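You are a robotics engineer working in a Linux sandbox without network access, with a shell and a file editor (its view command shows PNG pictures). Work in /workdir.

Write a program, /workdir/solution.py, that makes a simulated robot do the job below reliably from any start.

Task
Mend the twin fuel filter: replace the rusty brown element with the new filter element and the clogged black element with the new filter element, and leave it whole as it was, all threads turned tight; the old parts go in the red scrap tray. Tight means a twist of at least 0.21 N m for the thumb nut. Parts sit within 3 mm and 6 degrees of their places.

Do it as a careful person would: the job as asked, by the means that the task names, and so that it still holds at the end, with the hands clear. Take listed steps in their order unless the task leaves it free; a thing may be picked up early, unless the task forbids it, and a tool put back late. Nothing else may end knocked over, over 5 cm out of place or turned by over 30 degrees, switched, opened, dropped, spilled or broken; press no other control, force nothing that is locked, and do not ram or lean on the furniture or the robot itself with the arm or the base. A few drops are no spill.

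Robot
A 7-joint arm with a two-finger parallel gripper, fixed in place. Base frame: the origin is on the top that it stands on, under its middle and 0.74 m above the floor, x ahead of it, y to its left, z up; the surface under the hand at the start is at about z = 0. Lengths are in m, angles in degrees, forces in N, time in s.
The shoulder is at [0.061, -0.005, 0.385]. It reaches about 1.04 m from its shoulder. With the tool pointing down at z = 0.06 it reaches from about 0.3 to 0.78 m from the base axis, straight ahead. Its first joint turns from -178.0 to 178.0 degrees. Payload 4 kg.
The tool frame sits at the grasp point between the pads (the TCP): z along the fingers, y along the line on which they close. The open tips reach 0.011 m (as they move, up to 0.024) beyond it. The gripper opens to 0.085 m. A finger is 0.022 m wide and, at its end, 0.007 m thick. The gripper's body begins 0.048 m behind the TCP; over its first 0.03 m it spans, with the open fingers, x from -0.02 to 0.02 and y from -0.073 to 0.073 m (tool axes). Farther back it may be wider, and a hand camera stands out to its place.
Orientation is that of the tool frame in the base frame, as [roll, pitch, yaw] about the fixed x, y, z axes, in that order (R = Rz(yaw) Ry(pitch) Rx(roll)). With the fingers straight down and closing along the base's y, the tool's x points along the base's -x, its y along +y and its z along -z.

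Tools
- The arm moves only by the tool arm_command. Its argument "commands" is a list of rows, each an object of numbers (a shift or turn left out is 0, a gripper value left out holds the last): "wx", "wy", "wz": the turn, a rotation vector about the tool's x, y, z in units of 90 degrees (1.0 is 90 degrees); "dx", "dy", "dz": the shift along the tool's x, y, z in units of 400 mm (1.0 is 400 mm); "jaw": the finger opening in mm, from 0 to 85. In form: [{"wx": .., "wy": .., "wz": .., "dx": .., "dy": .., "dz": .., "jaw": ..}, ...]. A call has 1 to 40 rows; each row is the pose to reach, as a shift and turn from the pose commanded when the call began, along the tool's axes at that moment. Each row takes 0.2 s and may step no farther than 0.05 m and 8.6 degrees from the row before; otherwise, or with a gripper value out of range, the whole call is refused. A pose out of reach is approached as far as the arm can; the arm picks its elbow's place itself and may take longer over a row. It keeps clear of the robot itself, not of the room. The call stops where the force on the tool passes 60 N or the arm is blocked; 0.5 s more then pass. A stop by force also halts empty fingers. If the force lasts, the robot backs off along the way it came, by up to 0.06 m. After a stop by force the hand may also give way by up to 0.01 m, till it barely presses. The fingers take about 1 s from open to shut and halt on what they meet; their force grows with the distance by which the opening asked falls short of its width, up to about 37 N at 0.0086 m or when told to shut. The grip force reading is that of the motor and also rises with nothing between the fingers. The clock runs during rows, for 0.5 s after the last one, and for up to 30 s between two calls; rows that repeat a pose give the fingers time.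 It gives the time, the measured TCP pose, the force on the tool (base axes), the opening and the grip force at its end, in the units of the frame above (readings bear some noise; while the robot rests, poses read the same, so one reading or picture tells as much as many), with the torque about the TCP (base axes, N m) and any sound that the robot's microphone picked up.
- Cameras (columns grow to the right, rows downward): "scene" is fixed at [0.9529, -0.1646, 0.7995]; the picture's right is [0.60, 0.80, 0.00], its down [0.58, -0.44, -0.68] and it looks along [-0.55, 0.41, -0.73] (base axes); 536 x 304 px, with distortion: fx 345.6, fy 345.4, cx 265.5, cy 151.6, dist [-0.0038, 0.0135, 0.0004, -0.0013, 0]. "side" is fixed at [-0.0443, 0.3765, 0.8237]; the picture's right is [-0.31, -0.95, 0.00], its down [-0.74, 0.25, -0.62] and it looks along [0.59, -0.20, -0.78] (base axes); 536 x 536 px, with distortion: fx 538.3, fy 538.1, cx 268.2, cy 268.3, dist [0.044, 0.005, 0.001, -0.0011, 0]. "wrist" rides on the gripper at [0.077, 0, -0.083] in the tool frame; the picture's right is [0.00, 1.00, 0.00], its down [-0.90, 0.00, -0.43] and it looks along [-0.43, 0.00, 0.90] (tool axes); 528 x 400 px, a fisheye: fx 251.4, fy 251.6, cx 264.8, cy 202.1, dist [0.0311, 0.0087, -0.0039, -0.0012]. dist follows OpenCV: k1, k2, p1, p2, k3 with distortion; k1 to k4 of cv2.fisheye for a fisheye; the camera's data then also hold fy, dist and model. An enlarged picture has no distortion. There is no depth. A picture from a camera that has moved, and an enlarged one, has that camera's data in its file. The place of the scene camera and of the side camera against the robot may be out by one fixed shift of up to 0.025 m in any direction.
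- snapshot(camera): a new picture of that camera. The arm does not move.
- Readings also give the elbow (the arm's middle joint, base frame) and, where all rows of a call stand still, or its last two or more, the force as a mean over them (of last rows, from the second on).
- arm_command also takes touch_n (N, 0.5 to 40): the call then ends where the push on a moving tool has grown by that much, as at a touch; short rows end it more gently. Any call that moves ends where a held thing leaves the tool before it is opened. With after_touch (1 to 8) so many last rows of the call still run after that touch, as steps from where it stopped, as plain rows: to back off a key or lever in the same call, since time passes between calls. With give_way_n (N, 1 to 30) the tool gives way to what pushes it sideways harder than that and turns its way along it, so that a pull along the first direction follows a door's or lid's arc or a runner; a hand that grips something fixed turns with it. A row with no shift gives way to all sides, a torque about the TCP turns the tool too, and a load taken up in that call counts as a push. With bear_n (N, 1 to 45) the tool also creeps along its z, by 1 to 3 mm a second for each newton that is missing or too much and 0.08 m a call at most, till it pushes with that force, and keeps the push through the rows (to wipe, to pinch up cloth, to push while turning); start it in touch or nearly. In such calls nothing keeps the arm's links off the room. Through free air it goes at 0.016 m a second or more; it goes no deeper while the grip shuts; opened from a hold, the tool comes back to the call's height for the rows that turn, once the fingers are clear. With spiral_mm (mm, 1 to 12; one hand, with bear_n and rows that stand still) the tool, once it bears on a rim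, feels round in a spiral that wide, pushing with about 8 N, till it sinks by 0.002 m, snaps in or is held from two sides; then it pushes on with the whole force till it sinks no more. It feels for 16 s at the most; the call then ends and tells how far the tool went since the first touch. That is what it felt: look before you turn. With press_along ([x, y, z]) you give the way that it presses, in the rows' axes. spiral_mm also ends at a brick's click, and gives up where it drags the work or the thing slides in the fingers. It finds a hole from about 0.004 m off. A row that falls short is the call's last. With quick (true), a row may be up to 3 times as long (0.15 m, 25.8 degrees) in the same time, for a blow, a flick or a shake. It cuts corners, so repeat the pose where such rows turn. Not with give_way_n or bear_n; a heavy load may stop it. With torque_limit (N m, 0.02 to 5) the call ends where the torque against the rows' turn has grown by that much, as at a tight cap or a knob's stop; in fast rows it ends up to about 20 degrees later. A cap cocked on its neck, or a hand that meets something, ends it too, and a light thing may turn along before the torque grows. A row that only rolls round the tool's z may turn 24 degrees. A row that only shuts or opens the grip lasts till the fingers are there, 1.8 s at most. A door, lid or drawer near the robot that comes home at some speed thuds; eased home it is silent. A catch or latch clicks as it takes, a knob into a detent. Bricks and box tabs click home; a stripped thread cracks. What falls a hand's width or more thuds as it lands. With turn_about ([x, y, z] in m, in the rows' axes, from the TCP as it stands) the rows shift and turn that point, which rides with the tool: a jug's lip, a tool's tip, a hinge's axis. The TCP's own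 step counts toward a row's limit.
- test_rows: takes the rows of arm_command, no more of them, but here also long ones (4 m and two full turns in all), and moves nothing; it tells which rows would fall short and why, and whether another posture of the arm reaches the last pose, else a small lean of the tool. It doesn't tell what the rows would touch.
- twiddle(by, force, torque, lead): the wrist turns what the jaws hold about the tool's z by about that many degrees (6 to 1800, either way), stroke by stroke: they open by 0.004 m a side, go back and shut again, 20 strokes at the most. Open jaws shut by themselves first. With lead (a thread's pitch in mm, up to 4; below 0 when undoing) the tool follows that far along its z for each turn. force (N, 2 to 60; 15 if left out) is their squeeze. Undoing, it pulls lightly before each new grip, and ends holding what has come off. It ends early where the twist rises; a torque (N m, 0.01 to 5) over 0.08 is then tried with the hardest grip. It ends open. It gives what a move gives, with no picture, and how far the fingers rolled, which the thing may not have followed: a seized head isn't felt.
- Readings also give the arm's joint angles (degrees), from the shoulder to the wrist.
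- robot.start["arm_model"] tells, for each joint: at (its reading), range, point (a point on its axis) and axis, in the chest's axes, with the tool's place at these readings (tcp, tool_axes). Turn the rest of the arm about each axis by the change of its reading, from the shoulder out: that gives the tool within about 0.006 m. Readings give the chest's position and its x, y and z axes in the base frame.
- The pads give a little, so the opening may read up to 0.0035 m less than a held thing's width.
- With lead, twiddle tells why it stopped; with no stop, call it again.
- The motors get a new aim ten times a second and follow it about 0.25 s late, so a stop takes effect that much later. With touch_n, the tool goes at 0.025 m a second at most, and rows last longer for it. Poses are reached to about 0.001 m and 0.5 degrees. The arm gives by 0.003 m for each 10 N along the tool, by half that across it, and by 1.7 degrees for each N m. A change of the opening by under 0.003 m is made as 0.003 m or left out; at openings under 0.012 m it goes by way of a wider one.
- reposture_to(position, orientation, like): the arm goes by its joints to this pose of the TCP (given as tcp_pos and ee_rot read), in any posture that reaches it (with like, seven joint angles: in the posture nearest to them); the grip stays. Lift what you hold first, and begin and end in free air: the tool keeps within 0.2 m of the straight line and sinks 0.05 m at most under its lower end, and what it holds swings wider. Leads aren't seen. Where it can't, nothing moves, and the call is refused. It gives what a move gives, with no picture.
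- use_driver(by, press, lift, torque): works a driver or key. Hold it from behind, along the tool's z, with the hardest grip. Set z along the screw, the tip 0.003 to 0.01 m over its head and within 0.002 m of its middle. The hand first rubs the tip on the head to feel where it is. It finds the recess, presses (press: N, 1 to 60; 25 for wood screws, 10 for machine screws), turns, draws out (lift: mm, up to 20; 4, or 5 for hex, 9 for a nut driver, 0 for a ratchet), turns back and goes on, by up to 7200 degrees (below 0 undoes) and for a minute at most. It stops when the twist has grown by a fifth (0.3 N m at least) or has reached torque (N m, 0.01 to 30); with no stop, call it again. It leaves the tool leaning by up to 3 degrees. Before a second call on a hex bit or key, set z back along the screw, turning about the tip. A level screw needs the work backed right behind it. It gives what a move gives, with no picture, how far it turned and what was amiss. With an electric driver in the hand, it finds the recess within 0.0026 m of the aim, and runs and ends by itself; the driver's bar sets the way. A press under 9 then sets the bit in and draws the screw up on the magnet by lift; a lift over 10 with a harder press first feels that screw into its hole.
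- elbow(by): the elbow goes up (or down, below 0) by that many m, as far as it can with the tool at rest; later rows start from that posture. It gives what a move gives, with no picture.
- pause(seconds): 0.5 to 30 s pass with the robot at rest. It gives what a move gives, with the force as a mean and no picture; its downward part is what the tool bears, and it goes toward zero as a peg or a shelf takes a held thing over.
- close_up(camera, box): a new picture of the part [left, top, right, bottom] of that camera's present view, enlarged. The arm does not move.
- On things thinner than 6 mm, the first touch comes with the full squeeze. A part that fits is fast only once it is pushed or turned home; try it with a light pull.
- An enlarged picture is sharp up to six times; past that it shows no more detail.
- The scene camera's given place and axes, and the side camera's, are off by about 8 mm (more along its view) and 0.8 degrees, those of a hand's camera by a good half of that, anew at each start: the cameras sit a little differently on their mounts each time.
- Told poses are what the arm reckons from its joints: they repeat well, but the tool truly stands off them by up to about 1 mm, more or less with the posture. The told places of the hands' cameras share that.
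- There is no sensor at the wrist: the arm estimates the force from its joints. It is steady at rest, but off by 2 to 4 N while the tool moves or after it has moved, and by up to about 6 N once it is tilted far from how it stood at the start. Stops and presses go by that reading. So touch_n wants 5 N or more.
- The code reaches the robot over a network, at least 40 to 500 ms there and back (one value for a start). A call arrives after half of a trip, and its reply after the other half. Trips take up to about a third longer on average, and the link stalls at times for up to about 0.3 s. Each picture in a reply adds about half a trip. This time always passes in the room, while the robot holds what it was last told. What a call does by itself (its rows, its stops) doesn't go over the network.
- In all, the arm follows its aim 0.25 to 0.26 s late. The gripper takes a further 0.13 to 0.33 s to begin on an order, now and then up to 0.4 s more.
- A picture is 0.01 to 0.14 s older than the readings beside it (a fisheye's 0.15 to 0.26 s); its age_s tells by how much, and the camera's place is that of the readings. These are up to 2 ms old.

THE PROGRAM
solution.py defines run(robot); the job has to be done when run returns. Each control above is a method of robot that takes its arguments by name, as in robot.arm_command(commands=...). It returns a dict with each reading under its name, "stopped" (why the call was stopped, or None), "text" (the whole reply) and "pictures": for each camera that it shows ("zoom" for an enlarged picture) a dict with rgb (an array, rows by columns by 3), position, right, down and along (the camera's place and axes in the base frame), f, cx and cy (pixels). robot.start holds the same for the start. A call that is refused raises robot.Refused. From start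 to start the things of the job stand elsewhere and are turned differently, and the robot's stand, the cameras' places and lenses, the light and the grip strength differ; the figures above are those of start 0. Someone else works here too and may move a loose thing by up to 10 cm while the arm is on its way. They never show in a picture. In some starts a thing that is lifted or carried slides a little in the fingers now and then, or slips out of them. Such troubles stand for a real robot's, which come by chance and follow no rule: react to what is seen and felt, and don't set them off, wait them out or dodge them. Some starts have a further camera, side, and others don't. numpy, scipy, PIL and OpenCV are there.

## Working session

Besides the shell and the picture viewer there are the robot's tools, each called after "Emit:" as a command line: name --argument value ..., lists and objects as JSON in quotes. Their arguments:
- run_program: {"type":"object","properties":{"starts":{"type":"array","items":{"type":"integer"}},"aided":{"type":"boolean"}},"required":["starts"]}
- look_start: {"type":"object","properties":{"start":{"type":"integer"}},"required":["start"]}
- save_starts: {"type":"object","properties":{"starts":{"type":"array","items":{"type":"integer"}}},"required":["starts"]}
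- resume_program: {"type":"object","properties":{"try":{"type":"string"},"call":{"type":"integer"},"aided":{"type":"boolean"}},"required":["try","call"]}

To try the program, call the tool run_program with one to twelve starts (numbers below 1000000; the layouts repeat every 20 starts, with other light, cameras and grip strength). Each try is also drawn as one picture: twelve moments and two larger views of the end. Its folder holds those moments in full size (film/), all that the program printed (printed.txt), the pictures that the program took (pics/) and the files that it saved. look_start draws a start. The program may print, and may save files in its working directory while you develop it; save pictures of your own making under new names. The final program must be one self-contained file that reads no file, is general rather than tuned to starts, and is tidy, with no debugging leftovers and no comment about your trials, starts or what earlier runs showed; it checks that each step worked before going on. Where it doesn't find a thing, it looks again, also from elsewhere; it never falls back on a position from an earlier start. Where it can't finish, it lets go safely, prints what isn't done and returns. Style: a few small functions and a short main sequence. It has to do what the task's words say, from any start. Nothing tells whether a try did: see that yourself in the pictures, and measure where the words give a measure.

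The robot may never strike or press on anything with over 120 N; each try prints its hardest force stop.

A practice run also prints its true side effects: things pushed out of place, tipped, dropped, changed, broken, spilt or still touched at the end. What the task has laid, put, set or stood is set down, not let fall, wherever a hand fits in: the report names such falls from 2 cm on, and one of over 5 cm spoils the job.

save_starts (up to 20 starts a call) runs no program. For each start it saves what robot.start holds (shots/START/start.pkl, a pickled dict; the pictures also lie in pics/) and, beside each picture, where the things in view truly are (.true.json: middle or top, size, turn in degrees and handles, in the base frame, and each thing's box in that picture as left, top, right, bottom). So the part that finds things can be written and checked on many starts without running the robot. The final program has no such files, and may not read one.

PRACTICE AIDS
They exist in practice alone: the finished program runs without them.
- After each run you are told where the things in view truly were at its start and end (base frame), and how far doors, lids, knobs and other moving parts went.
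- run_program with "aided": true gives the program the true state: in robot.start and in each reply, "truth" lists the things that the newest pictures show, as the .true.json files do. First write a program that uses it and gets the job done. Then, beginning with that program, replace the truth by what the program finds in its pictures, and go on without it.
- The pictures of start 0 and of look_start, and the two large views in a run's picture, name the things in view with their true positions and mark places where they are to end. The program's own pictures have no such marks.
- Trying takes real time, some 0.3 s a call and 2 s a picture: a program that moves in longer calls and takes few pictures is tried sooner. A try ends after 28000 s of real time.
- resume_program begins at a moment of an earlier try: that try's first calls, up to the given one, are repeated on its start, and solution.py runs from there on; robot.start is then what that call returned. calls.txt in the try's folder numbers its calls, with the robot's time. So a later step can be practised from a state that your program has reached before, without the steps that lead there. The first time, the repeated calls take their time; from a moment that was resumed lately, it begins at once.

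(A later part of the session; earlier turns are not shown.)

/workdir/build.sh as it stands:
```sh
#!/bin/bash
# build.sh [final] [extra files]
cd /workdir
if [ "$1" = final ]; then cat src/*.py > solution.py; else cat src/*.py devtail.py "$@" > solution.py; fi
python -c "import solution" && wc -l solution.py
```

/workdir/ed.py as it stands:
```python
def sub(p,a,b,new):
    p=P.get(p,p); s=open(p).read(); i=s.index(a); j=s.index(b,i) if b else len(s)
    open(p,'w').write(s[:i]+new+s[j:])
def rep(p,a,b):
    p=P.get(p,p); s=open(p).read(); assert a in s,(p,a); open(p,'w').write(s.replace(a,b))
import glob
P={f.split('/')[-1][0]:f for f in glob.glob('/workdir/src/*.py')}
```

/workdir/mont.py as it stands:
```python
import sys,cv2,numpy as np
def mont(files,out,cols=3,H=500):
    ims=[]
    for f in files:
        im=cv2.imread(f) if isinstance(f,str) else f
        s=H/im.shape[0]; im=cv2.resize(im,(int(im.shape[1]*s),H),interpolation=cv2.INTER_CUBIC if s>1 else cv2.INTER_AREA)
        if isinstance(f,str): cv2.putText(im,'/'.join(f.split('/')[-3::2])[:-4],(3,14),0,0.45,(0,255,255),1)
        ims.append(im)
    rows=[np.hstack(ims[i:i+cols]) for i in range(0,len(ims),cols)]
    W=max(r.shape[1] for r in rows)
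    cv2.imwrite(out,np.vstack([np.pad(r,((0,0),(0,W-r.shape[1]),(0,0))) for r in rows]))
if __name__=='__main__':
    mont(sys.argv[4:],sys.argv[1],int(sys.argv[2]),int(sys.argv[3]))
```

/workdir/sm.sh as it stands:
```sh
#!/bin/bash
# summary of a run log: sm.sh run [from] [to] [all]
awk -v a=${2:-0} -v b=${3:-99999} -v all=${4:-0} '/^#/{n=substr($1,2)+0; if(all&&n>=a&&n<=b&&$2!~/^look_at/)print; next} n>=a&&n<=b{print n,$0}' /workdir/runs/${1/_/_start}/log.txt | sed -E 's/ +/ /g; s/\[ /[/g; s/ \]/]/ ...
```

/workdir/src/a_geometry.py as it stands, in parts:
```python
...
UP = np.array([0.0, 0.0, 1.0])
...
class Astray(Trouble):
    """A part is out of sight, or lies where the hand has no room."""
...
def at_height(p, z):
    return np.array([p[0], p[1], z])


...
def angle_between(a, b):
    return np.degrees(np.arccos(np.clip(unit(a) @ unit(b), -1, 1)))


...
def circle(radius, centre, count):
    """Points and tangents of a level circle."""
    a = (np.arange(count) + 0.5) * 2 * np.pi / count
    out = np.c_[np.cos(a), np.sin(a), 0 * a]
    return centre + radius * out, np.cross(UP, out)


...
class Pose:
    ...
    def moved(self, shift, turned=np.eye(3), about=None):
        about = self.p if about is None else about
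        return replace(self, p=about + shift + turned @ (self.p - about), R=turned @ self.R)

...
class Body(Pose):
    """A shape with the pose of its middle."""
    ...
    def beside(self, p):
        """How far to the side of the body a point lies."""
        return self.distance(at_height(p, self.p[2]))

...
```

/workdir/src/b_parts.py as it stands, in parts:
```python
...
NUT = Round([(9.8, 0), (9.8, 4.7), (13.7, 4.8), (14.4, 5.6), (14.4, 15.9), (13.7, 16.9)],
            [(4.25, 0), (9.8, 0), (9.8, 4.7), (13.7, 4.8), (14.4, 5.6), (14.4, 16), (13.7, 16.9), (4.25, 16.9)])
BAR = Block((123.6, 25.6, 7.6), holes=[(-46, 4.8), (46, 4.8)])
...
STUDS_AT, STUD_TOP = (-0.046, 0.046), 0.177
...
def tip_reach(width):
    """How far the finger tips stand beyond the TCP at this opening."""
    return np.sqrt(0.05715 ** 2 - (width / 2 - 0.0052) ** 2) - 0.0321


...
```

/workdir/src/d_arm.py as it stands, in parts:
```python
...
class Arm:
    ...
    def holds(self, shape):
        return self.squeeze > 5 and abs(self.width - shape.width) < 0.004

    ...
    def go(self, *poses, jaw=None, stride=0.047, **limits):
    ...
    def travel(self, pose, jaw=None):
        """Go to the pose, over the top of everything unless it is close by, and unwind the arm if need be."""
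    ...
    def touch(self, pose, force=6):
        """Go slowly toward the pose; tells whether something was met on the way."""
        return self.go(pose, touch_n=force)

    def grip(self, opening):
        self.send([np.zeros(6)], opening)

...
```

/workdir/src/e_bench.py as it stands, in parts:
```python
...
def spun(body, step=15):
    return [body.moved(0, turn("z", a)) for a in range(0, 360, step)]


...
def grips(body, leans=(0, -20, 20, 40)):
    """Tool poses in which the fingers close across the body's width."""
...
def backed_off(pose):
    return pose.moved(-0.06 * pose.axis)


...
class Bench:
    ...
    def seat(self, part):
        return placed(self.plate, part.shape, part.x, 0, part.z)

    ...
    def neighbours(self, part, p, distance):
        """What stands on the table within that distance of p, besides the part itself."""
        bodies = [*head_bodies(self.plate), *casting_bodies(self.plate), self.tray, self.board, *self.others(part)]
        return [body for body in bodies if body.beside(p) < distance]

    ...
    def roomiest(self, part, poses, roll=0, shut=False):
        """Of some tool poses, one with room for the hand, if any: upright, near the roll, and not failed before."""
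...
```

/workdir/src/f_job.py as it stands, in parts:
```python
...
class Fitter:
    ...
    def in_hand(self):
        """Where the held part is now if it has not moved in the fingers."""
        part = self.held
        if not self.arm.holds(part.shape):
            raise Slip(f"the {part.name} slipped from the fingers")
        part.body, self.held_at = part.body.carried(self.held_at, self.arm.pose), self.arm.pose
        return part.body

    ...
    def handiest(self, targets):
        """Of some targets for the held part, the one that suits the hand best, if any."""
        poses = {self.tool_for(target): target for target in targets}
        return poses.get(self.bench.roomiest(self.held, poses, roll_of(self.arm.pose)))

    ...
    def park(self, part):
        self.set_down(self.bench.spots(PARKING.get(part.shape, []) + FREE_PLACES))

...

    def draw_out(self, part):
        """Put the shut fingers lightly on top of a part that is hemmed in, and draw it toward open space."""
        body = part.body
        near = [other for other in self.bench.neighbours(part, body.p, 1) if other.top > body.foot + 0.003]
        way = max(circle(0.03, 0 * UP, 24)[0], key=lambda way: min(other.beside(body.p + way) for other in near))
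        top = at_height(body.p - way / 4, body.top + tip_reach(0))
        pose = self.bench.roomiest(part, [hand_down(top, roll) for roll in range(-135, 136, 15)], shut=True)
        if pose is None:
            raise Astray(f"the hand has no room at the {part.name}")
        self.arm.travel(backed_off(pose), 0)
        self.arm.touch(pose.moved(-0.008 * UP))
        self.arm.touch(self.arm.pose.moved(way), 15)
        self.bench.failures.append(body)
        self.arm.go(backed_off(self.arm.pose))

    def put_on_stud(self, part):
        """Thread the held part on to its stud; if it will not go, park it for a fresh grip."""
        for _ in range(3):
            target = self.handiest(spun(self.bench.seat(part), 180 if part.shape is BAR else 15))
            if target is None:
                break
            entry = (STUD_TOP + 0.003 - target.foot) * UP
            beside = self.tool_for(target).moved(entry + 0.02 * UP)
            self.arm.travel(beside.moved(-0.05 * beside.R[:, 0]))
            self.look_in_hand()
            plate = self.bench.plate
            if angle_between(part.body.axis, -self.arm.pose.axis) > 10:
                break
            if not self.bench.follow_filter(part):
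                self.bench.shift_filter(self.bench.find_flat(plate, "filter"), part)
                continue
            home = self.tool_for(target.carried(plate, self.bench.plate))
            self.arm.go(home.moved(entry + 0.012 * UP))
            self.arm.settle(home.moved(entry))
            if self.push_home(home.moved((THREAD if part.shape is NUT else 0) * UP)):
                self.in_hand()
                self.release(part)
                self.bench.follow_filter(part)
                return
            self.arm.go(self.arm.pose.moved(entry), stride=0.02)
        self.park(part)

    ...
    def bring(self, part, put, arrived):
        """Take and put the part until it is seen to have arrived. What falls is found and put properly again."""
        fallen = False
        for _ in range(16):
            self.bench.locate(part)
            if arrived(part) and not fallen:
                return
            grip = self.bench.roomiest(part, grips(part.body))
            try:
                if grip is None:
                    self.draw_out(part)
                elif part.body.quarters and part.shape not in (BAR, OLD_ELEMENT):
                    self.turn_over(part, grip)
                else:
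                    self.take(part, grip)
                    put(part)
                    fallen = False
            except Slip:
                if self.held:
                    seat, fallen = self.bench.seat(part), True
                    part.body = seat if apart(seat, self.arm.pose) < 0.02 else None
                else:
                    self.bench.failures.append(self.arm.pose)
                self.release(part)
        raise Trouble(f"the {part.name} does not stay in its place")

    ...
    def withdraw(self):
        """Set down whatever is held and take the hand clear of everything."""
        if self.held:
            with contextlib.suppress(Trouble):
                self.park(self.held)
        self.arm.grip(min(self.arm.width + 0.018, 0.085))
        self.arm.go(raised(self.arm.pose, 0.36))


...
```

```bash
cd /workdir && python - <<'E'
from ed import *
sub('f','    def draw_out','            entry = (STUD_TOP','''    def draw_out(self, part):
        """Put the shut fingers lightly on top of a part that is hemmed in, and draw it toward open space."""
        body = part.body
        walls = [other for other in self.bench.neighbours(part, body.p, 1) if other.top > body.foot + 0.003]
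        way = max(circle(0.03, 0 * UP, 24)[0], key=lambda way: min(other.beside(body.p + way) for other in walls))
        top = at_height(body.p - way / 5, body.top)
        poses = [replace(grip, p=top - tip_reach(0) * grip.axis) for grip in grips(Body(top, np.eye(3), NUT))]
        pose = self.bench.roomiest(part, poses, shut=True)
        if pose is None:
            raise Astray(f"the hand has no room at the {part.name}")
        self.arm.travel(backed_off(pose), 0)
        self.arm.touch(pose.moved(-0.008 * UP))
        self.arm.touch(self.arm.pose.moved(way), 15)
        self.arm.go(backed_off(self.arm.pose))
        self.bench.failures.append(body)
        part.body = body.moved(0.7 * way)

    def holds_square(self):
        return angle_between(self.in_hand().axis, -self.arm.pose.axis) < 10

    def put_on_stud(self, part):
        """Thread the held part on to its stud; if it will not go, park it for a fresh grip."""
        for _ in range(3):
            target = self.holds_square() and self.handiest(spun(self.bench.seat(part), 180 if part.shape is BAR else 15))
            if not target:
                break
''')
rep('f','            if angle_between(part.body.axis, -self.arm.pose.axis) > 10:\n','            if not self.holds_square():\n')
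rep('f','''                    put(part)
                    fallen = False
''','''                    put(part)
                fallen = fallen and grip is None
''')
rep('f','''                self.park(self.held)
        self.arm.grip(min''','''                self.park(self.held)
        if self.held and self.arm.holds(self.held.shape):
            self.arm.touch(self.arm.pose.moved(-0.3 * UP))
        self.arm.grip(min''')
E
./build.sh; sleep 420; cat /tmp/t20.txt
```

```text
1397 solution.py
NUT 46 time 1.0258228208707727
   up 40 [0.51 0.53 0.56 0.61] [('014_23:636', 0.51), ('014_18:70', 0.52), ('014_23:70', 0.52)]
   fallen 2 [0.54 0.55 0.57 0.6 ] [('014_37:391', 0.54), ('014_36:403', 0.61)]
   false 4 [0.45 0.59 0.6 ] old [0.41 0.51 0.51] [('014_36:387', 0.6), ('014_36:365', 0.57), ('014_37:380', 0.33), ('014_37:383', 0.29)]
   near-wrong []
BOWL 325 time 0.7842411239330586
   up 47 [0.46 0.49 0.53 0.6 ] [('014_36:188', 0.46), ('014_21:155', 0.47), ('014_21:139', 0.48)]
   fallen 17 [0.5  0.51 0.55 0.62] [('014_25:170', 0.5), ('014_18:234', 0.51), ('014_18:426', 0.51)]
   false 256 [0.29 0.39 0.53] old [0.29 0.39 0.53] [('014_29:941', 0.53), ('014_18:312', 0.51), ('014_25:167', 0.49), ('014_29:562', 0.44), ('014_18:221', 0.43), ('014_18:242', 0.43)]
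   near-wrong [('014_18:226', 0.34, 11, 0, 0), ('014_18:395', 0.37, 13, 114, 114), ('014_29:203', 0.34, 16, 0, 0), ('014_29:385', 0.33, 19, 0, 0), ('014_29:619', 0.32, 15, 0, 0)]
BAR 30 time 1.0839710791905721
   up 19 [0.48 0.49 0.54 0.63] [('014_37:116', 0.48), ('014_29:128', 0.49), ('014_36:122', 0.49)]
   false 11 [0.41 0.47 0.68] old [0.41 0.47 0.68] [('014_19:256', 0.68), ('014_31:388', 0.47), ('014_31:430', 0.47), ('014_31:409', 0.46), ('014_31:451', 0.46), ('014_31:377', 0.41)]
   near-wrong []
```

```bash
cd /workdir && timeout 200 python rv.py my/a1.png 4 330 014_36:387,365 014_29:941,203 014_18:312,395 014_25:167 014_19:256
```

```text
(no output)
```

View /workdir/my/a1.png

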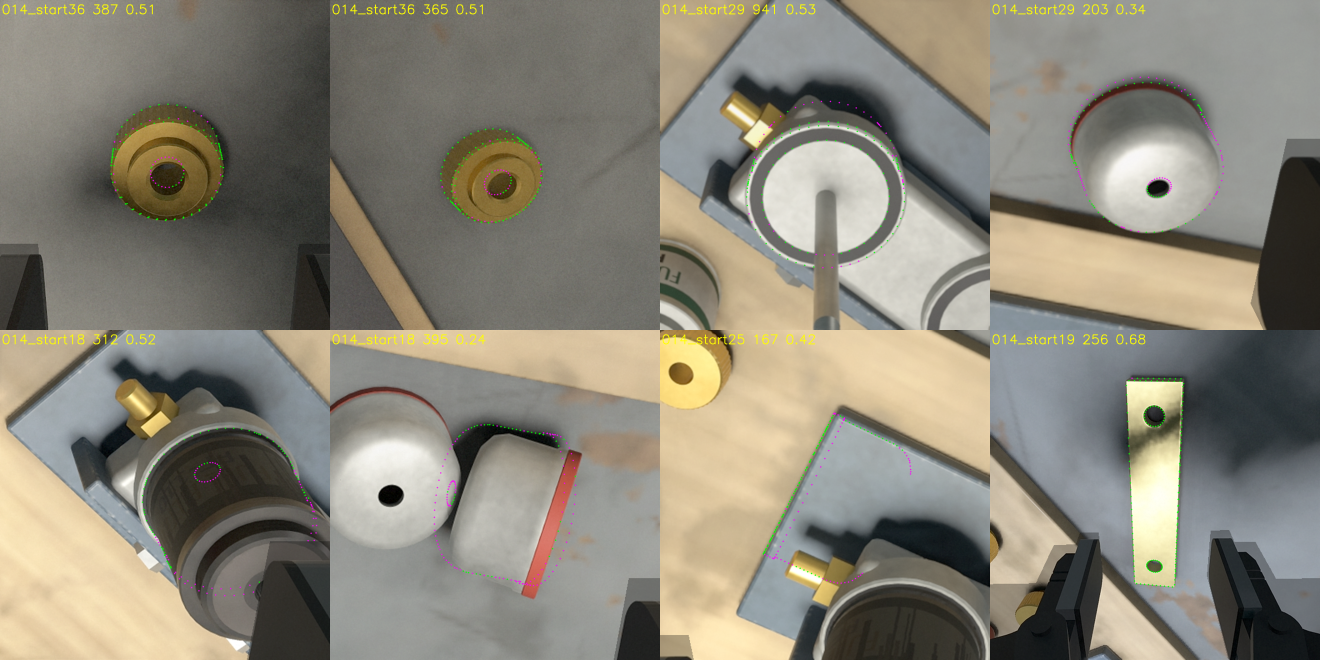

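Emit:
run_program --starts '[3,10,16,18,19,21,22,23,25,28,31,37]' --aided true

```text
start 3: the program ran to its end; ended at 1027 s after 514 calls; force stops 0; side effects: none; picture: runs/019_start3/film.png
truly, at the start (base frame, m): clamp bar middle [0.43, 0.255, 0.155], turned 0.0 degrees; new filter element middle [0.196, 0.341, 0.043], turned -38.0 degrees; filter bowl middle [0.384, 0.255, 0.134], turned 0.0 degrees; new filter element middle [0.361, 0.445, 0.038], turned -153.0 degrees; filter bowl middle [0.476, 0.255, 0.134], turned 0.0 degrees; thumb nut middle [0.384, 0.255, 0.167], turned 0.0 degrees; thumb nut middle [0.476, 0.255, 0.167], turned 0.0 degrees; rusty brown element middle [0.384, 0.255, 0.094], turned 0.0 degrees; clogged black element middle [0.476, 0.255, 0.094], turned 0.0 degrees; scrap top [0.675, 0.33, 0.016], turned 0.0 degrees; twin filter head middle [0.43, 0.255, 0.095], turned 0.0 degrees; filter board middle [0.43, 0.295, 0.007], turned 0.0 degrees
truly, at the end (base frame, m): clamp bar middle [0.43, 0.255, 0.155], turned 0.0 degrees; new filter element middle [0.476, 0.255, 0.094], turned -68.0 degrees; filter bowl middle [0.384, 0.255, 0.133], turned -90.0 degrees; new filter element middle [0.384, 0.255, 0.094], turned -146.0 degrees; filter bowl middle [0.476, 0.255, 0.133], turned -76.0 degrees; thumb nut middle [0.383, 0.255, 0.167], turned 45.0 degrees; thumb nut middle [0.475, 0.255, 0.167], turned 75.0 degrees; rusty brown element middle [0.622, 0.355, 0.046], turned 0.0 degrees; clogged black element middle [0.662, 0.308, 0.046], turned -45.0 degrees; scrap top [0.675, 0.33, 0.016], turned 0.0 degrees; red scrap tray middle [0.675, 0.33, 0.026], turned 0.0 degrees; twin filter head middle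 [0.429, 0.255, 0.095], turned 0.0 degrees; filter board middle [0.43, 0.295, 0.007], turned 0.0 degrees

start 10: the program ran to its end; ended at 1138 s after 525 calls; force stops 0; side effects: none; picture: runs/019_start10/film.png
truly, at the start (base frame, m): clamp bar middle [0.48, 0.255, 0.155], turned 0.0 degrees; new filter element middle [0.487, 0.348, 0.042], turned 180.0 degrees; filter bowl middle [0.434, 0.255, 0.134], turned 0.0 degrees; new filter element middle [0.223, 0.428, 0.042], turned -170.0 degrees; filter bowl middle [0.526, 0.255, 0.134], turned 0.0 degrees; thumb nut middle [0.434, 0.255, 0.167], turned 0.0 degrees; thumb nut middle [0.526, 0.255, 0.167], turned 0.0 degrees; rusty brown element middle [0.434, 0.255, 0.094], turned 0.0 degrees; clogged black element middle [0.526, 0.255, 0.094], turned 0.0 degrees; scrap top [0.725, 0.33, 0.016], turned 0.0 degrees; twin filter head middle [0.48, 0.255, 0.095], turned 0.0 degrees; filter board middle [0.48, 0.295, 0.007], turned 0.0 degrees; leaflet middle [0.596, 0.575, 0.133], turned -6.0 degrees
truly, at the end (base frame, m): clamp bar middle [0.481, 0.254, 0.155], turned 0.0 degrees; new filter element middle [0.527, 0.255, 0.094], turned 168.0 degrees; filter bowl middle [0.435, 0.254, 0.133], turned -75.0 degrees; new filter element middle [0.435, 0.254, 0.094], turned 159.0 degrees; filter bowl middle [0.527, 0.255, 0.133], turned 40.0 degrees; thumb nut middle [0.434, 0.255, 0.167], turned 28.0 degrees; thumb nut middle [0.526, 0.255, 0.167], turned 77.0 degrees; rusty brown element middle [0.67, 0.354, 0.046], turned 0.0 degrees; clogged black element middle [0.713, 0.306, 0.046], turned -45.0 degrees; scrap top [0.725, 0.33, 0.016], turned 0.0 degrees; red scrap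 tray middle [0.725, 0.33, 0.026], turned 0.0 degrees; twin filter head middle [0.48, 0.255, 0.095], turned 0.0 degrees; filter board middle [0.48, 0.295, 0.007], turned 0.0 degrees; leaflet middle [0.596, 0.575, 0.133], turned -6.0 degrees

start 16: the program ran to its end; ended at 1052 s after 549 calls; force stops 0; side effects: none; picture: runs/019_start16/film.png
truly, at the start (base frame, m): clamp bar middle [0.484, -0.124, 0.155], turned -45.0 degrees; new filter element middle [0.524, 0.02, 0.042], turned 155.0 degrees; filter bowl middle [0.452, -0.091, 0.134], turned -45.0 degrees; new filter element middle [0.362, 0.202, 0.042], turned -138.0 degrees; filter bowl middle [0.517, -0.156, 0.134], turned -45.0 degrees; thumb nut middle [0.452, -0.091, 0.167], turned -45.0 degrees; thumb nut middle [0.517, -0.156, 0.167], turned -45.0 degrees; rusty brown element middle [0.452, -0.091, 0.094], turned -45.0 degrees; clogged black element middle [0.517, -0.156, 0.094], turned -45.0 degrees; scrap top [0.711, -0.244, 0.016], turned -45.0 degrees; twin filter head middle [0.484, -0.124, 0.095], turned -45.0 degrees; leaflet middle [0.643, 0.172, 0.133], turned -40.0 degrees; filter board middle [0.513, -0.096, 0.007], turned -45.0 degrees
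truly, at the end (base frame, m): clamp bar middle [0.483, -0.124, 0.155], turned -45.0 degrees; new filter element middle [0.451, -0.092, 0.094], turned 142.0 degrees; filter bowl middle [0.45, -0.092, 0.133], turned -121.0 degrees; new filter element middle [0.516, -0.157, 0.094], turned 163.0 degrees; filter bowl middle [0.515, -0.157, 0.133], turned -4.0 degrees; thumb nut middle [0.451, -0.092, 0.167], turned 3.0 degrees; thumb nut middle [0.516, -0.157, 0.167], turned 27.0 degrees; rusty brown element middle [0.683, -0.186, 0.046], turned -24.0 degrees; clogged black element middle [0.684, -0.251, 0.046], turned -75.0 degrees; scrap top [0.71, -0.243, 0.016], turned -45.0 degrees; red scrap tray middle [0.71, -0.243, 0.026], turned -45.0 degrees; twin filter head middle [0.484, -0.124, 0.095], turned -45.0 degrees; filter board middle [0.512, -0.096, 0.007], turned -45.0 degrees

start 18: the program ran to its end; ended at 1043 s after 510 calls; force stops 0; side effects: none; picture: runs/019_start18/film.png
truly, at the start (base frame, m): clamp bar middle [0.48, 0.255, 0.155], turned 0.0 degrees; new filter element middle [0.457, 0.405, 0.042], turned 129.0 degrees; filter bowl middle [0.434, 0.255, 0.134], turned 0.0 degrees; new filter element middle [0.321, 0.296, 0.044], turned 74.0 degrees; filter bowl middle [0.526, 0.255, 0.134], turned 0.0 degrees; thumb nut middle [0.434, 0.255, 0.167], turned 0.0 degrees; thumb nut middle [0.526, 0.255, 0.167], turned 0.0 degrees; rusty brown element middle [0.434, 0.255, 0.094], turned 0.0 degrees; clogged black element middle [0.526, 0.255, 0.094], turned 0.0 degrees; scrap top [0.725, 0.33, 0.016], turned 0.0 degrees
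truly, at the end (base frame, m): clamp bar middle [0.48, 0.255, 0.155], turned 0.0 degrees; new filter element middle [0.526, 0.255, 0.094], turned 114.0 degrees; filter bowl middle [0.433, 0.255, 0.133], turned -90.0 degrees; new filter element middle [0.434, 0.256, 0.094], turned 60.0 degrees; filter bowl middle [0.526, 0.255, 0.133], turned 40.0 degrees; thumb nut middle [0.434, 0.255, 0.167], turned 17.0 degrees; thumb nut middle [0.526, 0.255, 0.167], turned 81.0 degrees; rusty brown element middle [0.669, 0.353, 0.046], turned 0.0 degrees; clogged black element middle [0.713, 0.308, 0.046], turned -45.0 degrees; scrap top [0.725, 0.33, 0.016], turned 0.0 degrees; red scrap tray middle [0.725, 0.33, 0.026], turned 0.0 degrees; twin filter head middle [0.48, 0.255, 0.095], turned 0.0 degrees; filter board middle [0.48, 0.295, 0.007], turned 0.0 degrees; leaflet middle [0.543, 0.606, 0.133], turned 6.0 degrees

start 19: the program ran to its end; ended at 1029 s after 526 calls; force stops 0; side effects: none; picture: runs/019_start19/film.png
truly, at the start (base frame, m): clamp bar middle [0.43, 0.255, 0.155], turned 0.0 degrees; new filter element middle [0.383, 0.424, 0.042], turned 54.0 degrees; filter bowl middle [0.384, 0.255, 0.134], turned 0.0 degrees; new filter element middle [0.178, 0.285, 0.044], turned -93.0 degrees; filter bowl middle [0.476, 0.255, 0.134], turned 0.0 degrees; thumb nut middle [0.384, 0.255, 0.167], turned 0.0 degrees; thumb nut middle [0.476, 0.255, 0.167], turned 0.0 degrees; rusty brown element middle [0.384, 0.255, 0.094], turned 0.0 degrees; clogged black element middle [0.476, 0.255, 0.094], turned 0.0 degrees; scrap top [0.675, 0.33, 0.016], turned 0.0 degrees
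truly, at the end (base frame, m): clamp bar middle [0.429, 0.255, 0.155], turned 0.0 degrees; new filter element middle [0.384, 0.255, 0.094], turned 34.0 degrees; filter bowl middle [0.384, 0.255, 0.133], turned -72.0 degrees; new filter element middle [0.476, 0.255, 0.094], turned -123.0 degrees; filter bowl middle [0.476, 0.255, 0.133], turned -77.0 degrees; thumb nut middle [0.384, 0.255, 0.167], turned 37.0 degrees; thumb nut middle [0.476, 0.255, 0.167], turned 75.0 degrees; rusty brown element middle [0.614, 0.355, 0.046], turned 1.0 degrees; clogged black element middle [0.663, 0.307, 0.046], turned -45.0 degrees; scrap top [0.675, 0.33, 0.016], turned 0.0 degrees; red scrap tray middle [0.675, 0.33, 0.026], turned 0.0 degrees; twin filter head middle [0.43, 0.255, 0.095], turned 0.0 degrees; filter board middle [0.43, 0.295, 0.007], turned 0.0 degrees; leaflet middle [0.477, 0.598, 0.133], turned 0.0 degrees

start 21: the program ran to its end; ended at 1081 s after 546 calls; force stops 0; side effects: none; picture: runs/019_start21/film.png
truly, at the start (base frame, m): clamp bar middle [0.48, 0.205, 0.155], turned 0.0 degrees; new filter element middle [0.222, 0.25, 0.044], turned 70.0 degrees; filter bowl middle [0.434, 0.205, 0.134], turned 0.0 degrees; new filter element middle [0.225, 0.377, 0.042], turned -89.0 degrees; filter bowl middle [0.526, 0.205, 0.134], turned 0.0 degrees; thumb nut middle [0.434, 0.205, 0.167], turned 0.0 degrees; thumb nut middle [0.526, 0.205, 0.167], turned 0.0 degrees; rusty brown element middle [0.434, 0.205, 0.094], turned 0.0 degrees; clogged black element middle [0.526, 0.205, 0.094], turned 0.0 degrees; scrap top [0.725, 0.28, 0.016], turned 0.0 degrees
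truly, at the end (base frame, m): clamp bar middle [0.48, 0.204, 0.155], turned 0.0 degrees; new filter element middle [0.527, 0.204, 0.094], turned 40.0 degrees; filter bowl middle [0.434, 0.205, 0.133], turned 43.0 degrees; new filter element middle [0.435, 0.204, 0.094], turned -131.0 degrees; filter bowl middle [0.527, 0.204, 0.133], turned -75.0 degrees; thumb nut middle [0.434, 0.204, 0.167], turned 23.0 degrees; thumb nut middle [0.526, 0.204, 0.167], turned 86.0 degrees; rusty brown element middle [0.67, 0.304, 0.046], turned 0.0 degrees; clogged black element middle [0.714, 0.257, 0.046], turned -45.0 degrees; scrap top [0.725, 0.28, 0.016], turned 0.0 degrees; red scrap tray middle [0.725, 0.28, 0.026], turned 0.0 degrees; twin filter head middle [0.48, 0.204, 0.095], turned 0.0 degrees; filter board middle [0.48, 0.245, 0.007], turned 0.0 degrees; leaflet middle [0.489, 0.519, 0.133], turned -2.0 degrees

start 22: the program ran to its end; ended at 1132 s after 500 calls; force stops 0; side effects: none; picture: runs/019_start22/film.png
truly, at the start (base frame, m): clamp bar middle [0.484, -0.124, 0.155], turned -45.0 degrees; new filter element middle [0.315, 0.18, 0.042], turned 132.0 degrees; filter bowl middle [0.452, -0.091, 0.134], turned -45.0 degrees; new filter element middle [0.449, 0.108, 0.042], turned -57.0 degrees; filter bowl middle [0.517, -0.156, 0.134], turned -45.0 degrees; thumb nut middle [0.452, -0.091, 0.167], turned -45.0 degrees; thumb nut middle [0.517, -0.156, 0.167], turned -45.0 degrees; rusty brown element middle [0.452, -0.091, 0.094], turned -45.0 degrees; clogged black element middle [0.517, -0.156, 0.094], turned -45.0 degrees; scrap top [0.711, -0.244, 0.016], turned -45.0 degrees; twin filter head middle [0.484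, -0.124, 0.095], turned -45.0 degrees; filter board middle [0.513, -0.096, 0.007], turned -45.0 degrees
truly, at the end (base frame, m): clamp bar middle [0.485, -0.125, 0.155], turned -45.0 degrees; new filter element middle [0.452, -0.093, 0.094], turned 88.0 degrees; filter bowl middle [0.451, -0.093, 0.133], turned -121.0 degrees; new filter element middle [0.517, -0.157, 0.094], turned -87.0 degrees; filter bowl middle [0.517, -0.157, 0.133], turned 1.0 degrees; thumb nut middle [0.451, -0.092, 0.167], turned 25.0 degrees; thumb nut middle [0.516, -0.157, 0.167], turned 65.0 degrees; rusty brown element middle [0.688, -0.189, 0.046], turned -46.0 degrees; clogged black element middle [0.68, -0.248, 0.046], turned -90.0 degrees; scrap top [0.711, -0.244, 0.016], turned -45.0 degrees; red scrap tray middle [0.711, -0.244, 0.026], turned -45.0 degrees; twin filter head middle [0.484, -0.125, 0.095], turned -45.0 degrees; filter board middle [0.513, -0.096, 0.007], turned -45.0 degrees

start 23: the program ran to its end; ended at 1572 s after 472 calls; force stops 0; side effects: tf old0 was dropped, not set down; picture: runs/019_start23/film.png
truly, at the start (base frame, m): clamp bar middle [0.43, 0.255, 0.155], turned 0.0 degrees; new filter element middle [0.196, 0.341, 0.043], turned -38.0 degrees; filter bowl middle [0.384, 0.255, 0.134], turned 0.0 degrees; new filter element middle [0.361, 0.445, 0.038], turned -153.0 degrees; filter bowl middle [0.476, 0.255, 0.134], turned 0.0 degrees; thumb nut middle [0.384, 0.255, 0.167], turned 0.0 degrees; thumb nut middle [0.476, 0.255, 0.167], turned 0.0 degrees; rusty brown element middle [0.384, 0.255, 0.094], turned 0.0 degrees; clogged black element middle [0.476, 0.255, 0.094], turned 0.0 degrees;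 scrap top [0.675, 0.33, 0.016], turned 0.0 degrees; leaflet middle [0.432, 0.608, 0.133], turned -2.0 degrees; twin filter head middle [0.43, 0.255, 0.095], turned 0.0 degrees; filter board middle [0.43, 0.295, 0.007], turned 0.0 degrees
truly, at the end (base frame, m): clamp bar middle [0.602, 0.086, 0.004], turned -30.0 degrees; new filter element middle [0.196, 0.341, 0.043], turned -38.0 degrees; filter bowl middle [0.39, 0.115, 0.018], turned -105.0 degrees; new filter element middle [0.361, 0.445, 0.038], turned -152.0 degrees; filter bowl middle [0.481, 0.116, 0.018], turned -91.0 degrees; thumb nut middle [0.59, 0.211, 0.021], turned 90.0 degrees; thumb nut middle [0.651, 0.21, 0.021], turned 136.0 degrees; rusty brown element middle [0.698, 0.522, 0.028], turned 122.0 degrees; clogged black element middle [0.476, 0.255, 0.094], turned 0.0 degrees; scrap top [0.675, 0.33, 0.016], turned 0.0 degrees; twin filter head middle [0.43, 0.255, 0.095], turned 0.0 degrees; filter board middle [0.43, 0.295, 0.007], turned 0.0 degrees; red scrap tray middle [0.675, 0.33, 0.026], turned 0.0 degrees; leaflet middle [0.432, 0.608, 0.133], turned -2.0 degrees
Stopped, as the hand has no room at the first old element. Not done: scrap the first old element; scrap the second old element; lay ready the first thumb nut; lay ready the second thumb nut; lay ready the clamp bar; lay ready the first bowl; lay ready the second bowl; fit the first new element; fit the second new element; fit the first bowl; fit the second bowl; fit the clamp bar; tighten the first thumb nut; tighten the second thumb nut; check on the first old element; check on the second old element

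start 25: the program ran to its end; ended at 1028 s after 510 calls; force stops 0; side effects: none; picture: runs/019_start25/film.png
truly, at the start (base frame, m): clamp bar middle [0.484, -0.124, 0.155], turned -45.0 degrees; new filter element middle [0.491, 0.108, 0.042], turned 171.0 degrees; filter bowl middle [0.452, -0.091, 0.134], turned -45.0 degrees; new filter element middle [0.552, -0.017, 0.042], turned 88.0 degrees; filter bowl middle [0.517, -0.156, 0.134], turned -45.0 degrees; thumb nut middle [0.452, -0.091, 0.167], turned -45.0 degrees; thumb nut middle [0.517, -0.156, 0.167], turned -45.0 degrees; rusty brown element middle [0.452, -0.091, 0.094], turned -45.0 degrees; clogged black element middle [0.517, -0.156, 0.094], turned -45.0 degrees; scrap top [0.711, -0.244, 0.016], turned -45.0 degrees; twin filter head middle [0.484, -0.124, 0.095], turned -45.0 degrees; filter board middle [0.513, -0.096, 0.007], turned -45.0 degrees; leaflet middle [0.744, 0.112, 0.133], turned -45.0 degrees
truly, at the end (base frame, m): clamp bar middle [0.484, -0.125, 0.155], turned -45.0 degrees; new filter element middle [0.516, -0.157, 0.094], turned 141.0 degrees; filter bowl middle [0.451, -0.092, 0.133], turned -127.0 degrees; new filter element middle [0.452, -0.092, 0.094], turned 72.0 degrees; filter bowl middle [0.517, -0.158, 0.133], turned 14.0 degrees; thumb nut middle [0.451, -0.092, 0.167], turned 12.0 degrees; thumb nut middle [0.517, -0.157, 0.167], turned 34.0 degrees; rusty brown element middle [0.684, -0.185, 0.046], turned -45.0 degrees; clogged black element middle [0.68, -0.247, 0.046], turned -90.0 degrees; scrap top [0.711, -0.244, 0.016], turned -45.0 degrees; red scrap tray middle [0.711, -0.244, 0.026], turned -45.0 degrees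; twin filter head middle [0.484, -0.124, 0.095], turned -45.0 degrees; filter board middle [0.513, -0.096, 0.007], turned -45.0 degrees

start 28: the program ran to its end; ended at 1199 s after 553 calls; force stops 0; side effects: none; picture: runs/019_start28/film.png
truly, at the start (base frame, m): clamp bar middle [0.484, -0.124, 0.155], turned -45.0 degrees; new filter element middle [0.33, 0.035, 0.044], turned -52.0 degrees; filter bowl middle [0.452, -0.091, 0.134], turned -45.0 degrees; new filter element middle [0.377, 0.252, 0.038], turned 146.0 degrees; filter bowl middle [0.517, -0.156, 0.134], turned -45.0 degrees; thumb nut middle [0.452, -0.091, 0.167], turned -45.0 degrees; thumb nut middle [0.517, -0.156, 0.167], turned -45.0 degrees; rusty brown element middle [0.452, -0.091, 0.094], turned -45.0 degrees; clogged black element middle [0.517, -0.156, 0.094], turned -45.0 degrees; scrap top [0.711, -0.244, 0.016], turned -45.0 degrees; twin filter head middle [0.484, -0.124, 0.095], turned -45.0 degrees; filter board middle [0.513, -0.096, 0.007], turned -45.0 degrees
truly, at the end (base frame, m): clamp bar middle [0.486, -0.125, 0.155], turned -45.0 degrees; new filter element middle [0.453, -0.092, 0.094], turned -67.0 degrees; filter bowl middle [0.453, -0.092, 0.133], turned -121.0 degrees; new filter element middle [0.518, -0.157, 0.094], turned 17.0 degrees; filter bowl middle [0.519, -0.157, 0.133], turned -120.0 degrees; thumb nut middle [0.453, -0.092, 0.167], turned 2.0 degrees; thumb nut middle [0.518, -0.157, 0.167], turned 26.0 degrees; rusty brown element middle [0.689, -0.189, 0.046], turned -45.0 degrees; clogged black element middle [0.686, -0.251, 0.046], turned -95.0 degrees; scrap top [0.711, -0.244, 0.016], turned -45.0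 degrees; red scrap tray middle [0.711, -0.244, 0.026], turned -45.0 degrees; leaflet middle [0.768, 0.013, 0.133], turned -45.0 degrees; twin filter head middle [0.486, -0.125, 0.095], turned -45.0 degrees; filter board middle [0.513, -0.096, 0.007], turned -45.0 degrees

start 31: the program ran to its end; ended at 1052 s after 539 calls; force stops 0; side effects: none; picture: runs/019_start31/film.png
truly, at the start (base frame, m): clamp bar middle [0.48, 0.255, 0.155], turned 0.0 degrees; new filter element middle [0.225, 0.281, 0.044], turned 148.0 degrees; filter bowl middle [0.434, 0.255, 0.134], turned 0.0 degrees; new filter element middle [0.439, 0.385, 0.042], turned -70.0 degrees; filter bowl middle [0.526, 0.255, 0.134], turned 0.0 degrees; thumb nut middle [0.434, 0.255, 0.167], turned 0.0 degrees; thumb nut middle [0.526, 0.255, 0.167], turned 0.0 degrees; rusty brown element middle [0.434, 0.255, 0.094], turned 0.0 degrees; clogged black element middle [0.526, 0.255, 0.094], turned 0.0 degrees; scrap top [0.725, 0.33, 0.016], turned 0.0 degrees; twin filter head middle [0.48, 0.255, 0.095], turned 0.0 degrees
truly, at the end (base frame, m): clamp bar middle [0.479, 0.256, 0.155], turned -1.0 degrees; new filter element middle [0.524, 0.255, 0.094], turned 115.0 degrees; filter bowl middle [0.433, 0.257, 0.133], turned -75.0 degrees; new filter element middle [0.433, 0.257, 0.094], turned -87.0 degrees; filter bowl middle [0.524, 0.255, 0.133], turned -74.0 degrees; thumb nut middle [0.432, 0.257, 0.167], turned 61.0 degrees; thumb nut middle [0.524, 0.255, 0.167], turned 98.0 degrees; rusty brown element middle [0.672, 0.355, 0.046], turned 0.0 degrees; clogged black element middle [0.714, 0.307, 0.046], turned -45.0 degrees; scrap top [0.725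, 0.33, 0.016], turned 0.0 degrees; red scrap tray middle [0.725, 0.33, 0.026], turned 0.0 degrees; twin filter head middle [0.478, 0.256, 0.095], turned -1.0 degrees; filter board middle [0.48, 0.295, 0.007], turned 0.0 degrees

start 37: the program ran to its end; ended at 987 s after 526 calls; force stops 0; side effects: none; picture: runs/019_start37/film.png
truly, at the start (base frame, m): clamp bar middle [0.484, -0.124, 0.155], turned -45.0 degrees; new filter element middle [0.511, 0.007, 0.042], turned -67.0 degrees; filter bowl middle [0.452, -0.091, 0.134], turned -45.0 degrees; new filter element middle [0.337, -0.033, 0.044], turned 110.0 degrees; filter bowl middle [0.517, -0.156, 0.133], turned -45.0 degrees; thumb nut middle [0.452, -0.091, 0.167], turned -45.0 degrees; thumb nut middle [0.517, -0.156, 0.167], turned -45.0 degrees; rusty brown element middle [0.452, -0.091, 0.094], turned -45.0 degrees; clogged black element middle [0.517, -0.156, 0.094], turned -45.0 degrees; scrap top [0.711, -0.244, 0.016], turned -45.0 degrees
truly, at the end (base frame, m): clamp bar middle [0.484, -0.124, 0.155], turned -45.0 degrees; new filter element middle [0.451, -0.092, 0.094], turned -86.0 degrees; filter bowl middle [0.451, -0.092, 0.133], turned -120.0 degrees; new filter element middle [0.517, -0.156, 0.094], turned 95.0 degrees; filter bowl middle [0.517, -0.156, 0.133], turned -7.0 degrees; thumb nut middle [0.452, -0.091, 0.167], turned 11.0 degrees; thumb nut middle [0.517, -0.156, 0.167], turned 16.0 degrees; rusty brown element middle [0.69, -0.187, 0.046], turned -45.0 degrees; clogged black element middle [0.681, -0.247, 0.046], turned -90.0 degrees; scrap top [0.711, -0.244, 0.016], turned -45.0 degrees; red scrap tray middle [0.711, -0.244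, 0.026], turned -45.0 degrees; twin filter head middle [0.484, -0.124, 0.095], turned -45.0 degrees; filter board middle [0.513, -0.096, 0.007], turned -45.0 degrees
```

```bash
cd /workdir; cat > ev.sh <<'E'
#!/bin/bash
# events per run of a batch
for d in /workdir/runs/$1_start*; do echo -n "${d##*start}: "; awk '/^#/{n=$1; last=$2} /^==/{step=$2"-"$NF; if($2=="search"&&n!="#0"&&prev!~/find_spare/)printf "S%s ",n; if($2=="turn_over")printf "TURN%s ",n; if($2!="search")prev=step} /^!!/{m=$0; sub(/^!! /,"",m); sub(/Slip (a part|the) /,"",m); sub(/ from the fingers/,"",m); printf "[%s %s %s: %s] ",n,prev,last,substr(m,1,45)} /draw_out/{if(!dr)printf "DRAW%s ",n; dr=1} /REFUSED|Traceback/{printf "%s ",substr($0,1,40)} /spiral_mm/{printf "spiral%s ",n} /^#.*face<travel/{if(n!="")printf "face "}' $d/log.txt; echo; done
E
chmod +x ev.sh; ./ev.sh 019; ./sm.sh 019_23 190 260 | head -50
```

```text
10: [#181 scrap-element go<take: slipped] [#306 fit-bar look_at<inspect<grasp: clamp bar is not between the fingers] S#310 
16: [#191 scrap-element go<touch: slipped] S#193 [#203 scrap-element look_at<inspect<grasp: first old element is not between the fingers] S#207 [#253 fit-element grip<grasp: fingers missed the first new element] 
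18: [#297 fit-bar go<take: slipped] S#299 
19: S#250 
21: [#219 fit-element go<over_the_top: slipped] S#221 
22: 
23: [#181 scrap-element go<over_the_top: slipped] S#183 S#324 [#470 scrap-element look_at<inspect<locate: Astray the hand has no room at the first old ] 
25: S#271 
28: face face face face face face 
3: face face face face 
31: [#134 take_off-nut go<touch: second thumb nut slipped] spiral#318 spiral#448 
37: [#149 take_off-bowl go<take: slipped] 
190 search OLD 0.37 [612.6 304.5 38.6] t71.5 y-172.8 d[-5.5 6.6 2.5] ERR [136.6 49.5 -55.4] T t0 y0.0
192 cands 0.42 [611.1 316.2 36.] t90.0 y180.0; 0.41 [609.9 363.8 36.] t90.0 y180.0; 0.36 [728.8 315.1 36.] t90.0 y0.0;
193 search OLD 0.26 [606.4 326.4 56.3] t90.0 y-89.8 d[-4.7 10.2 20.3] ERR [130.4 71.4 -37.7] T t0 y0.0
194 search OLD 0.29 [606.3 367.9 59.7] t90.0 y-86.6 d[-3.6 4. 23.7] ERR [130.3 112.9 -34.3] T t0 y0.0
195 search OLD 0.25 [733.9 317.8 45.8] t65.0 y-8.3 d[5.1 2.7 9.8] ERR [35.9 -204.2 17.8] T t90 y122.0
197 cands 0.49 [611.8 354.5 35.9] t90.0 y180.0; 0.49 [611.8 308. 35.9] t90.0 y180.0; 0.39 [489.3 283.2 91.9] t90.0 y90.0; 0.35 [512.1 291.1 35.9] t90.0 y90.0;
198 search OLD 0.31 [612.8 353.9 39.7] t90.0 y-90.0 d[1. -0.6 3.8] ERR [136.8 98.9 -54.3] T t0 y0.0
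199 search OLD 0.31 [619.8 299.9 35.3] t90.0 y-180.0 d[8. -8. -0.6] ERR [143.8 44.9 -58.7] T t0 y0.0
200 search OLD 0.27 [482. 259.4 95.] t160.0 y-170.8 d[-7.3 -23.7 3.1] ERR [6. 4.4 1.] T t0 y0.0
201 search OLD 0.37 [510.6 277.3 24.7] t94.8 y-125.4 d[-1.5 -13.7 -11.3] ERR [34.6 22.3 -69.3] T t0 y0.0
203 cands 0.34 [604.6 374.7 37.9] t180.0 y180.0; 0.34 [546.2 504.9 36.] t90.0 y90.0; 0.33 [605.9 324.9 35.8] t90.0 y-90.0;
204 search OLD 0.25 [606.1 372.2 42.6] t115.0 y-98.2 d[1.4 -2.5 4.7] ERR [-91.9 -149.8 14.6] T t90 y122.0
205 search OLD 0.26 [543.5 523.8 33.4] t90.0 y0.0 d[-2.7 18.9 -2.7] ERR [-154.5 1.8 5.4] T t90 y122.0
206 search OLD 0.23 [602.4 335.9 63.6] t90.0 y-0.0 d[-3.5 11. 27.7] ERR [126.4 80.9 -30.4] T t0 y0.0
208 cands 0.45 [743.1 351.9 36.] t90.0 y0.0; 0.44 [620.8 349.6 36.] t90.0 y180.0; 0.44 [620.8 303.1 36.] t90.0 y180.0;
209 search OLD 0.25 [742.6 338.9 65.] t90.0 y90.0 d[-0.5 -13. 29.] ERR [44.6 -183.1 37.] T t90 y122.0
210 search OLD 0.31 [617.3 348.3 49.3] t66.6 y173.9 d[-3.6 -1.3 13.3] ERR [141.3 93.3 -44.7] T t0 y0.0
211 search OLD 0.37 [615.4 302.7 44.5] t66.6 y180.0 d[-5.4 -0.4 8.5] ERR [139.4 47.7 -49.5] T t0 y0.0
213 cands 0.42 [733.8 311. 36.1] t90.0 y0.0; 0.41 [733.8 366.5 36.1] t90.0 y0.0; 0.35 [697.7 520.3 36.] t90.0 y-129.1;
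214 search OLD 0.23 [726.6 302.8 43.7] t65.0 y-98.2 d[-7.1 -8.2 7.6] ERR [28.6 -219.2 15.7] T t90 y122.0
215 search OLD 0.34 [734.5 367.6 50.6] t68.1 y9.8 d[0.8 1.1 14.5] ERR [36.5 -154.4 22.6] T t90 y122.0
216 search OLD 0.38 [698.6 522.4 27.6] t89.5 y-147.6 d[0.9 2.1 -8.3] ERR [0.6 0.4 -0.4] T t90 y122.0
218 cands 0.55 [517.4 117.6 73.3] t20.0 y-160.0; 0.47 [612.2 301.9 36.] t90.0 y180.0; 0.42 [483.2 122.8 63.4] t90.0 y90.0;
219 search OLD 0.24 [492.3 113.3 59.2] t180.0 y20.0 d[-25.1 -4.3 -14.1] ERR [16.3 -141.7 -34.8] T t0 y0.0
220 search OLD 0.24 [614. 292.4 54.5] t90.0 y-90.0 d[1.8 -9.5 18.4] ERR [138. 37.4 -39.5] T t0 y0.0
221 search OLD 0.25 [494.8 125.9 90.7] t81.1 y106.1 d[11.6 3.2 27.2] ERR [18.8 -129.1 -3.3] T t0 y0.0
223 cands 0.57 [477.6 272.3 152.] t90.0 y90.0; 0.47 [491.5 146.8 65.6] t0.0 y0.0; 0.42 [614.7 294.9 35.9] t90.0 y-90.0; 0.41 [607.7 350.4 35.9] t90.0 y180.0;
224 search OLD 0.38 [477.5 273.7 152.1] t88.9 y89.6 d[-0.1 1.4 0.2] ERR [1.5 18.7 58.1] T t0 y0.0
225 search OLD 0.23 [492.1 142.5 52.8] t0.0 y0.0 d[0.6 -4.2 -12.8] ERR [16.1 -112.5 -41.2] T t0 y0.0
226 search OLD 0.23 [611.7 295.4 64.6] t90.0 y-0.1 d[-3. 0.5 28.8] ERR [135.7 40.4 -29.4] T t0 y0.0
227 search OLD 0.28 [611.5 361.5 34.7] t82.5 y90.4 d[3.8 11.1 -1.2] ERR [135.5 106.5 -59.3] T t0 y0.0
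228 search OLD 0.34 [510. 276. 56.7] t90.0 y0.0 d[2.8 -12.2 20.8] ERR [34. 21. -37.3] T t0 y0.0
230 cands 0.48 [747.1 303.8 36.] t90.0 y0.0; 0.37 [790. 183.5 35.8] t90.0 y0.0; 0.35 [623.8 302.7 36.] t90.0 y180.0;
231 search OLD 0.32 [748.7 309.6 22.5] t90.0 y-115.6 d[1.5 5.8 -13.5] ERR [50.7 -212.4 -5.5] T t90 y122.0
232 search OLD 0.28 [783.9 177.3 63.9] t82.6 y-24.5 d[-6. -6.3 28.] ERR [307.9 -77.7 -30.1] T t0 y0.0
233 search OLD 0.24 [619.8 295.4 44.8] t65.0 y173.1 d[-3.9 -7.4 8.8] ERR [143.8 40.4 -49.2] T t0 y0.0
235 cands 0.47 [732.5 356.8 35.9] t90.0 y90.0; 0.47 [741.5 302.4 36.] t90.0 y0.0; 0.33 [648.5 293.4 36.] t90.0 y-90.0;
236 search OLD 0.25 [731.1 352.5 55.6] t81.8 y87.3 d[-1.4 -4.3 19.6] ERR [33.1 -169.5 27.6] T t90 y122.0
237 search OLD 0.23 [746.1 303.9 34.5] t90.0 y90.1 d[4.6 1.5 -1.4] ERR [48.1 -218.1 6.5] T t90 y122.0
238 search OLD 0.29 [635.1 291.7 64.5] t90.0 y-179.5 d[-13.5 -1.7 28.5] ERR [159.1 36.7 -29.5] T t0 y0.0
240 cands 0.49 [388.8 275.8 93.9] t0.0 y0.0; 0.42 [370.9 431.7 102.8] t0.0 y0.0; 0.30 [359.1 294.8 36.] t90.0 y90.0;
241 search OLD 0.31 [391.9 281.6 102.] t3.4 y0.2 d[3.1 5.8 8.2] ERR [-84.1 26.6 8.] T t0 y0.0
242 search OLD 0.27 [370.4 435.3 89.] t3.5 y-0.0 d[-0.5 3.6 -13.8] ERR [9.4 -9.7 51.] T t22 y-152.0
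243 search OLD 0.31 [359.3 280.9 36.4] t98.6 y-89.1 d[0.2 -13.9 0.4] ERR [-116.7 25.9 -57.6] T t0 y0.0
245 cands 0.56 [204.3 370.5 103.1] t0.0 y0.0; 0.43 [332.1 456.9 102.9] t0.0 y0.0; 0.35 [292.4 454.5 35.9] t90.0 y-90.0;
246 search OLD 0.33 [204.9 367.6 94.8] t0.0 y0.1 d[0.6 -2.9 -8.3] ERR [8.9 26.6 51.8] T t2 y-38.0
247 search OLD 0.27 [335. 457.3 95.9] t0.0 y0.0 d[2.9 0.4 -7.] ERR [-26. 12.3 57.9] T t22 y-152.0
248 search OLD 0.22 [292.8 461.2 34.8] t90.0 y-90.0 d[0.4 6.7 -1.1] ERR [-68.2 16.2 -3.2] T t22 y-152.0
250 cands 0.56 [385. 230.6 94.1] t0.0 y0.0; 0.47 [393. 123.2 72.8] t20.0 y-80.0; 0.43 [272.8 183.1 36.] t90.0 y-90.0; 0.38 [159.5 183.1 36.] t90.0 y-90.0;
251 search OLD 0.25 [380. 234.8 96.9] t20.0 y-40.0 d[-5. 4.2 2.8] ERR [-96. -20.2 2.9] T t0 y0.0
```

View /workdir/runs/019_start23/film.png

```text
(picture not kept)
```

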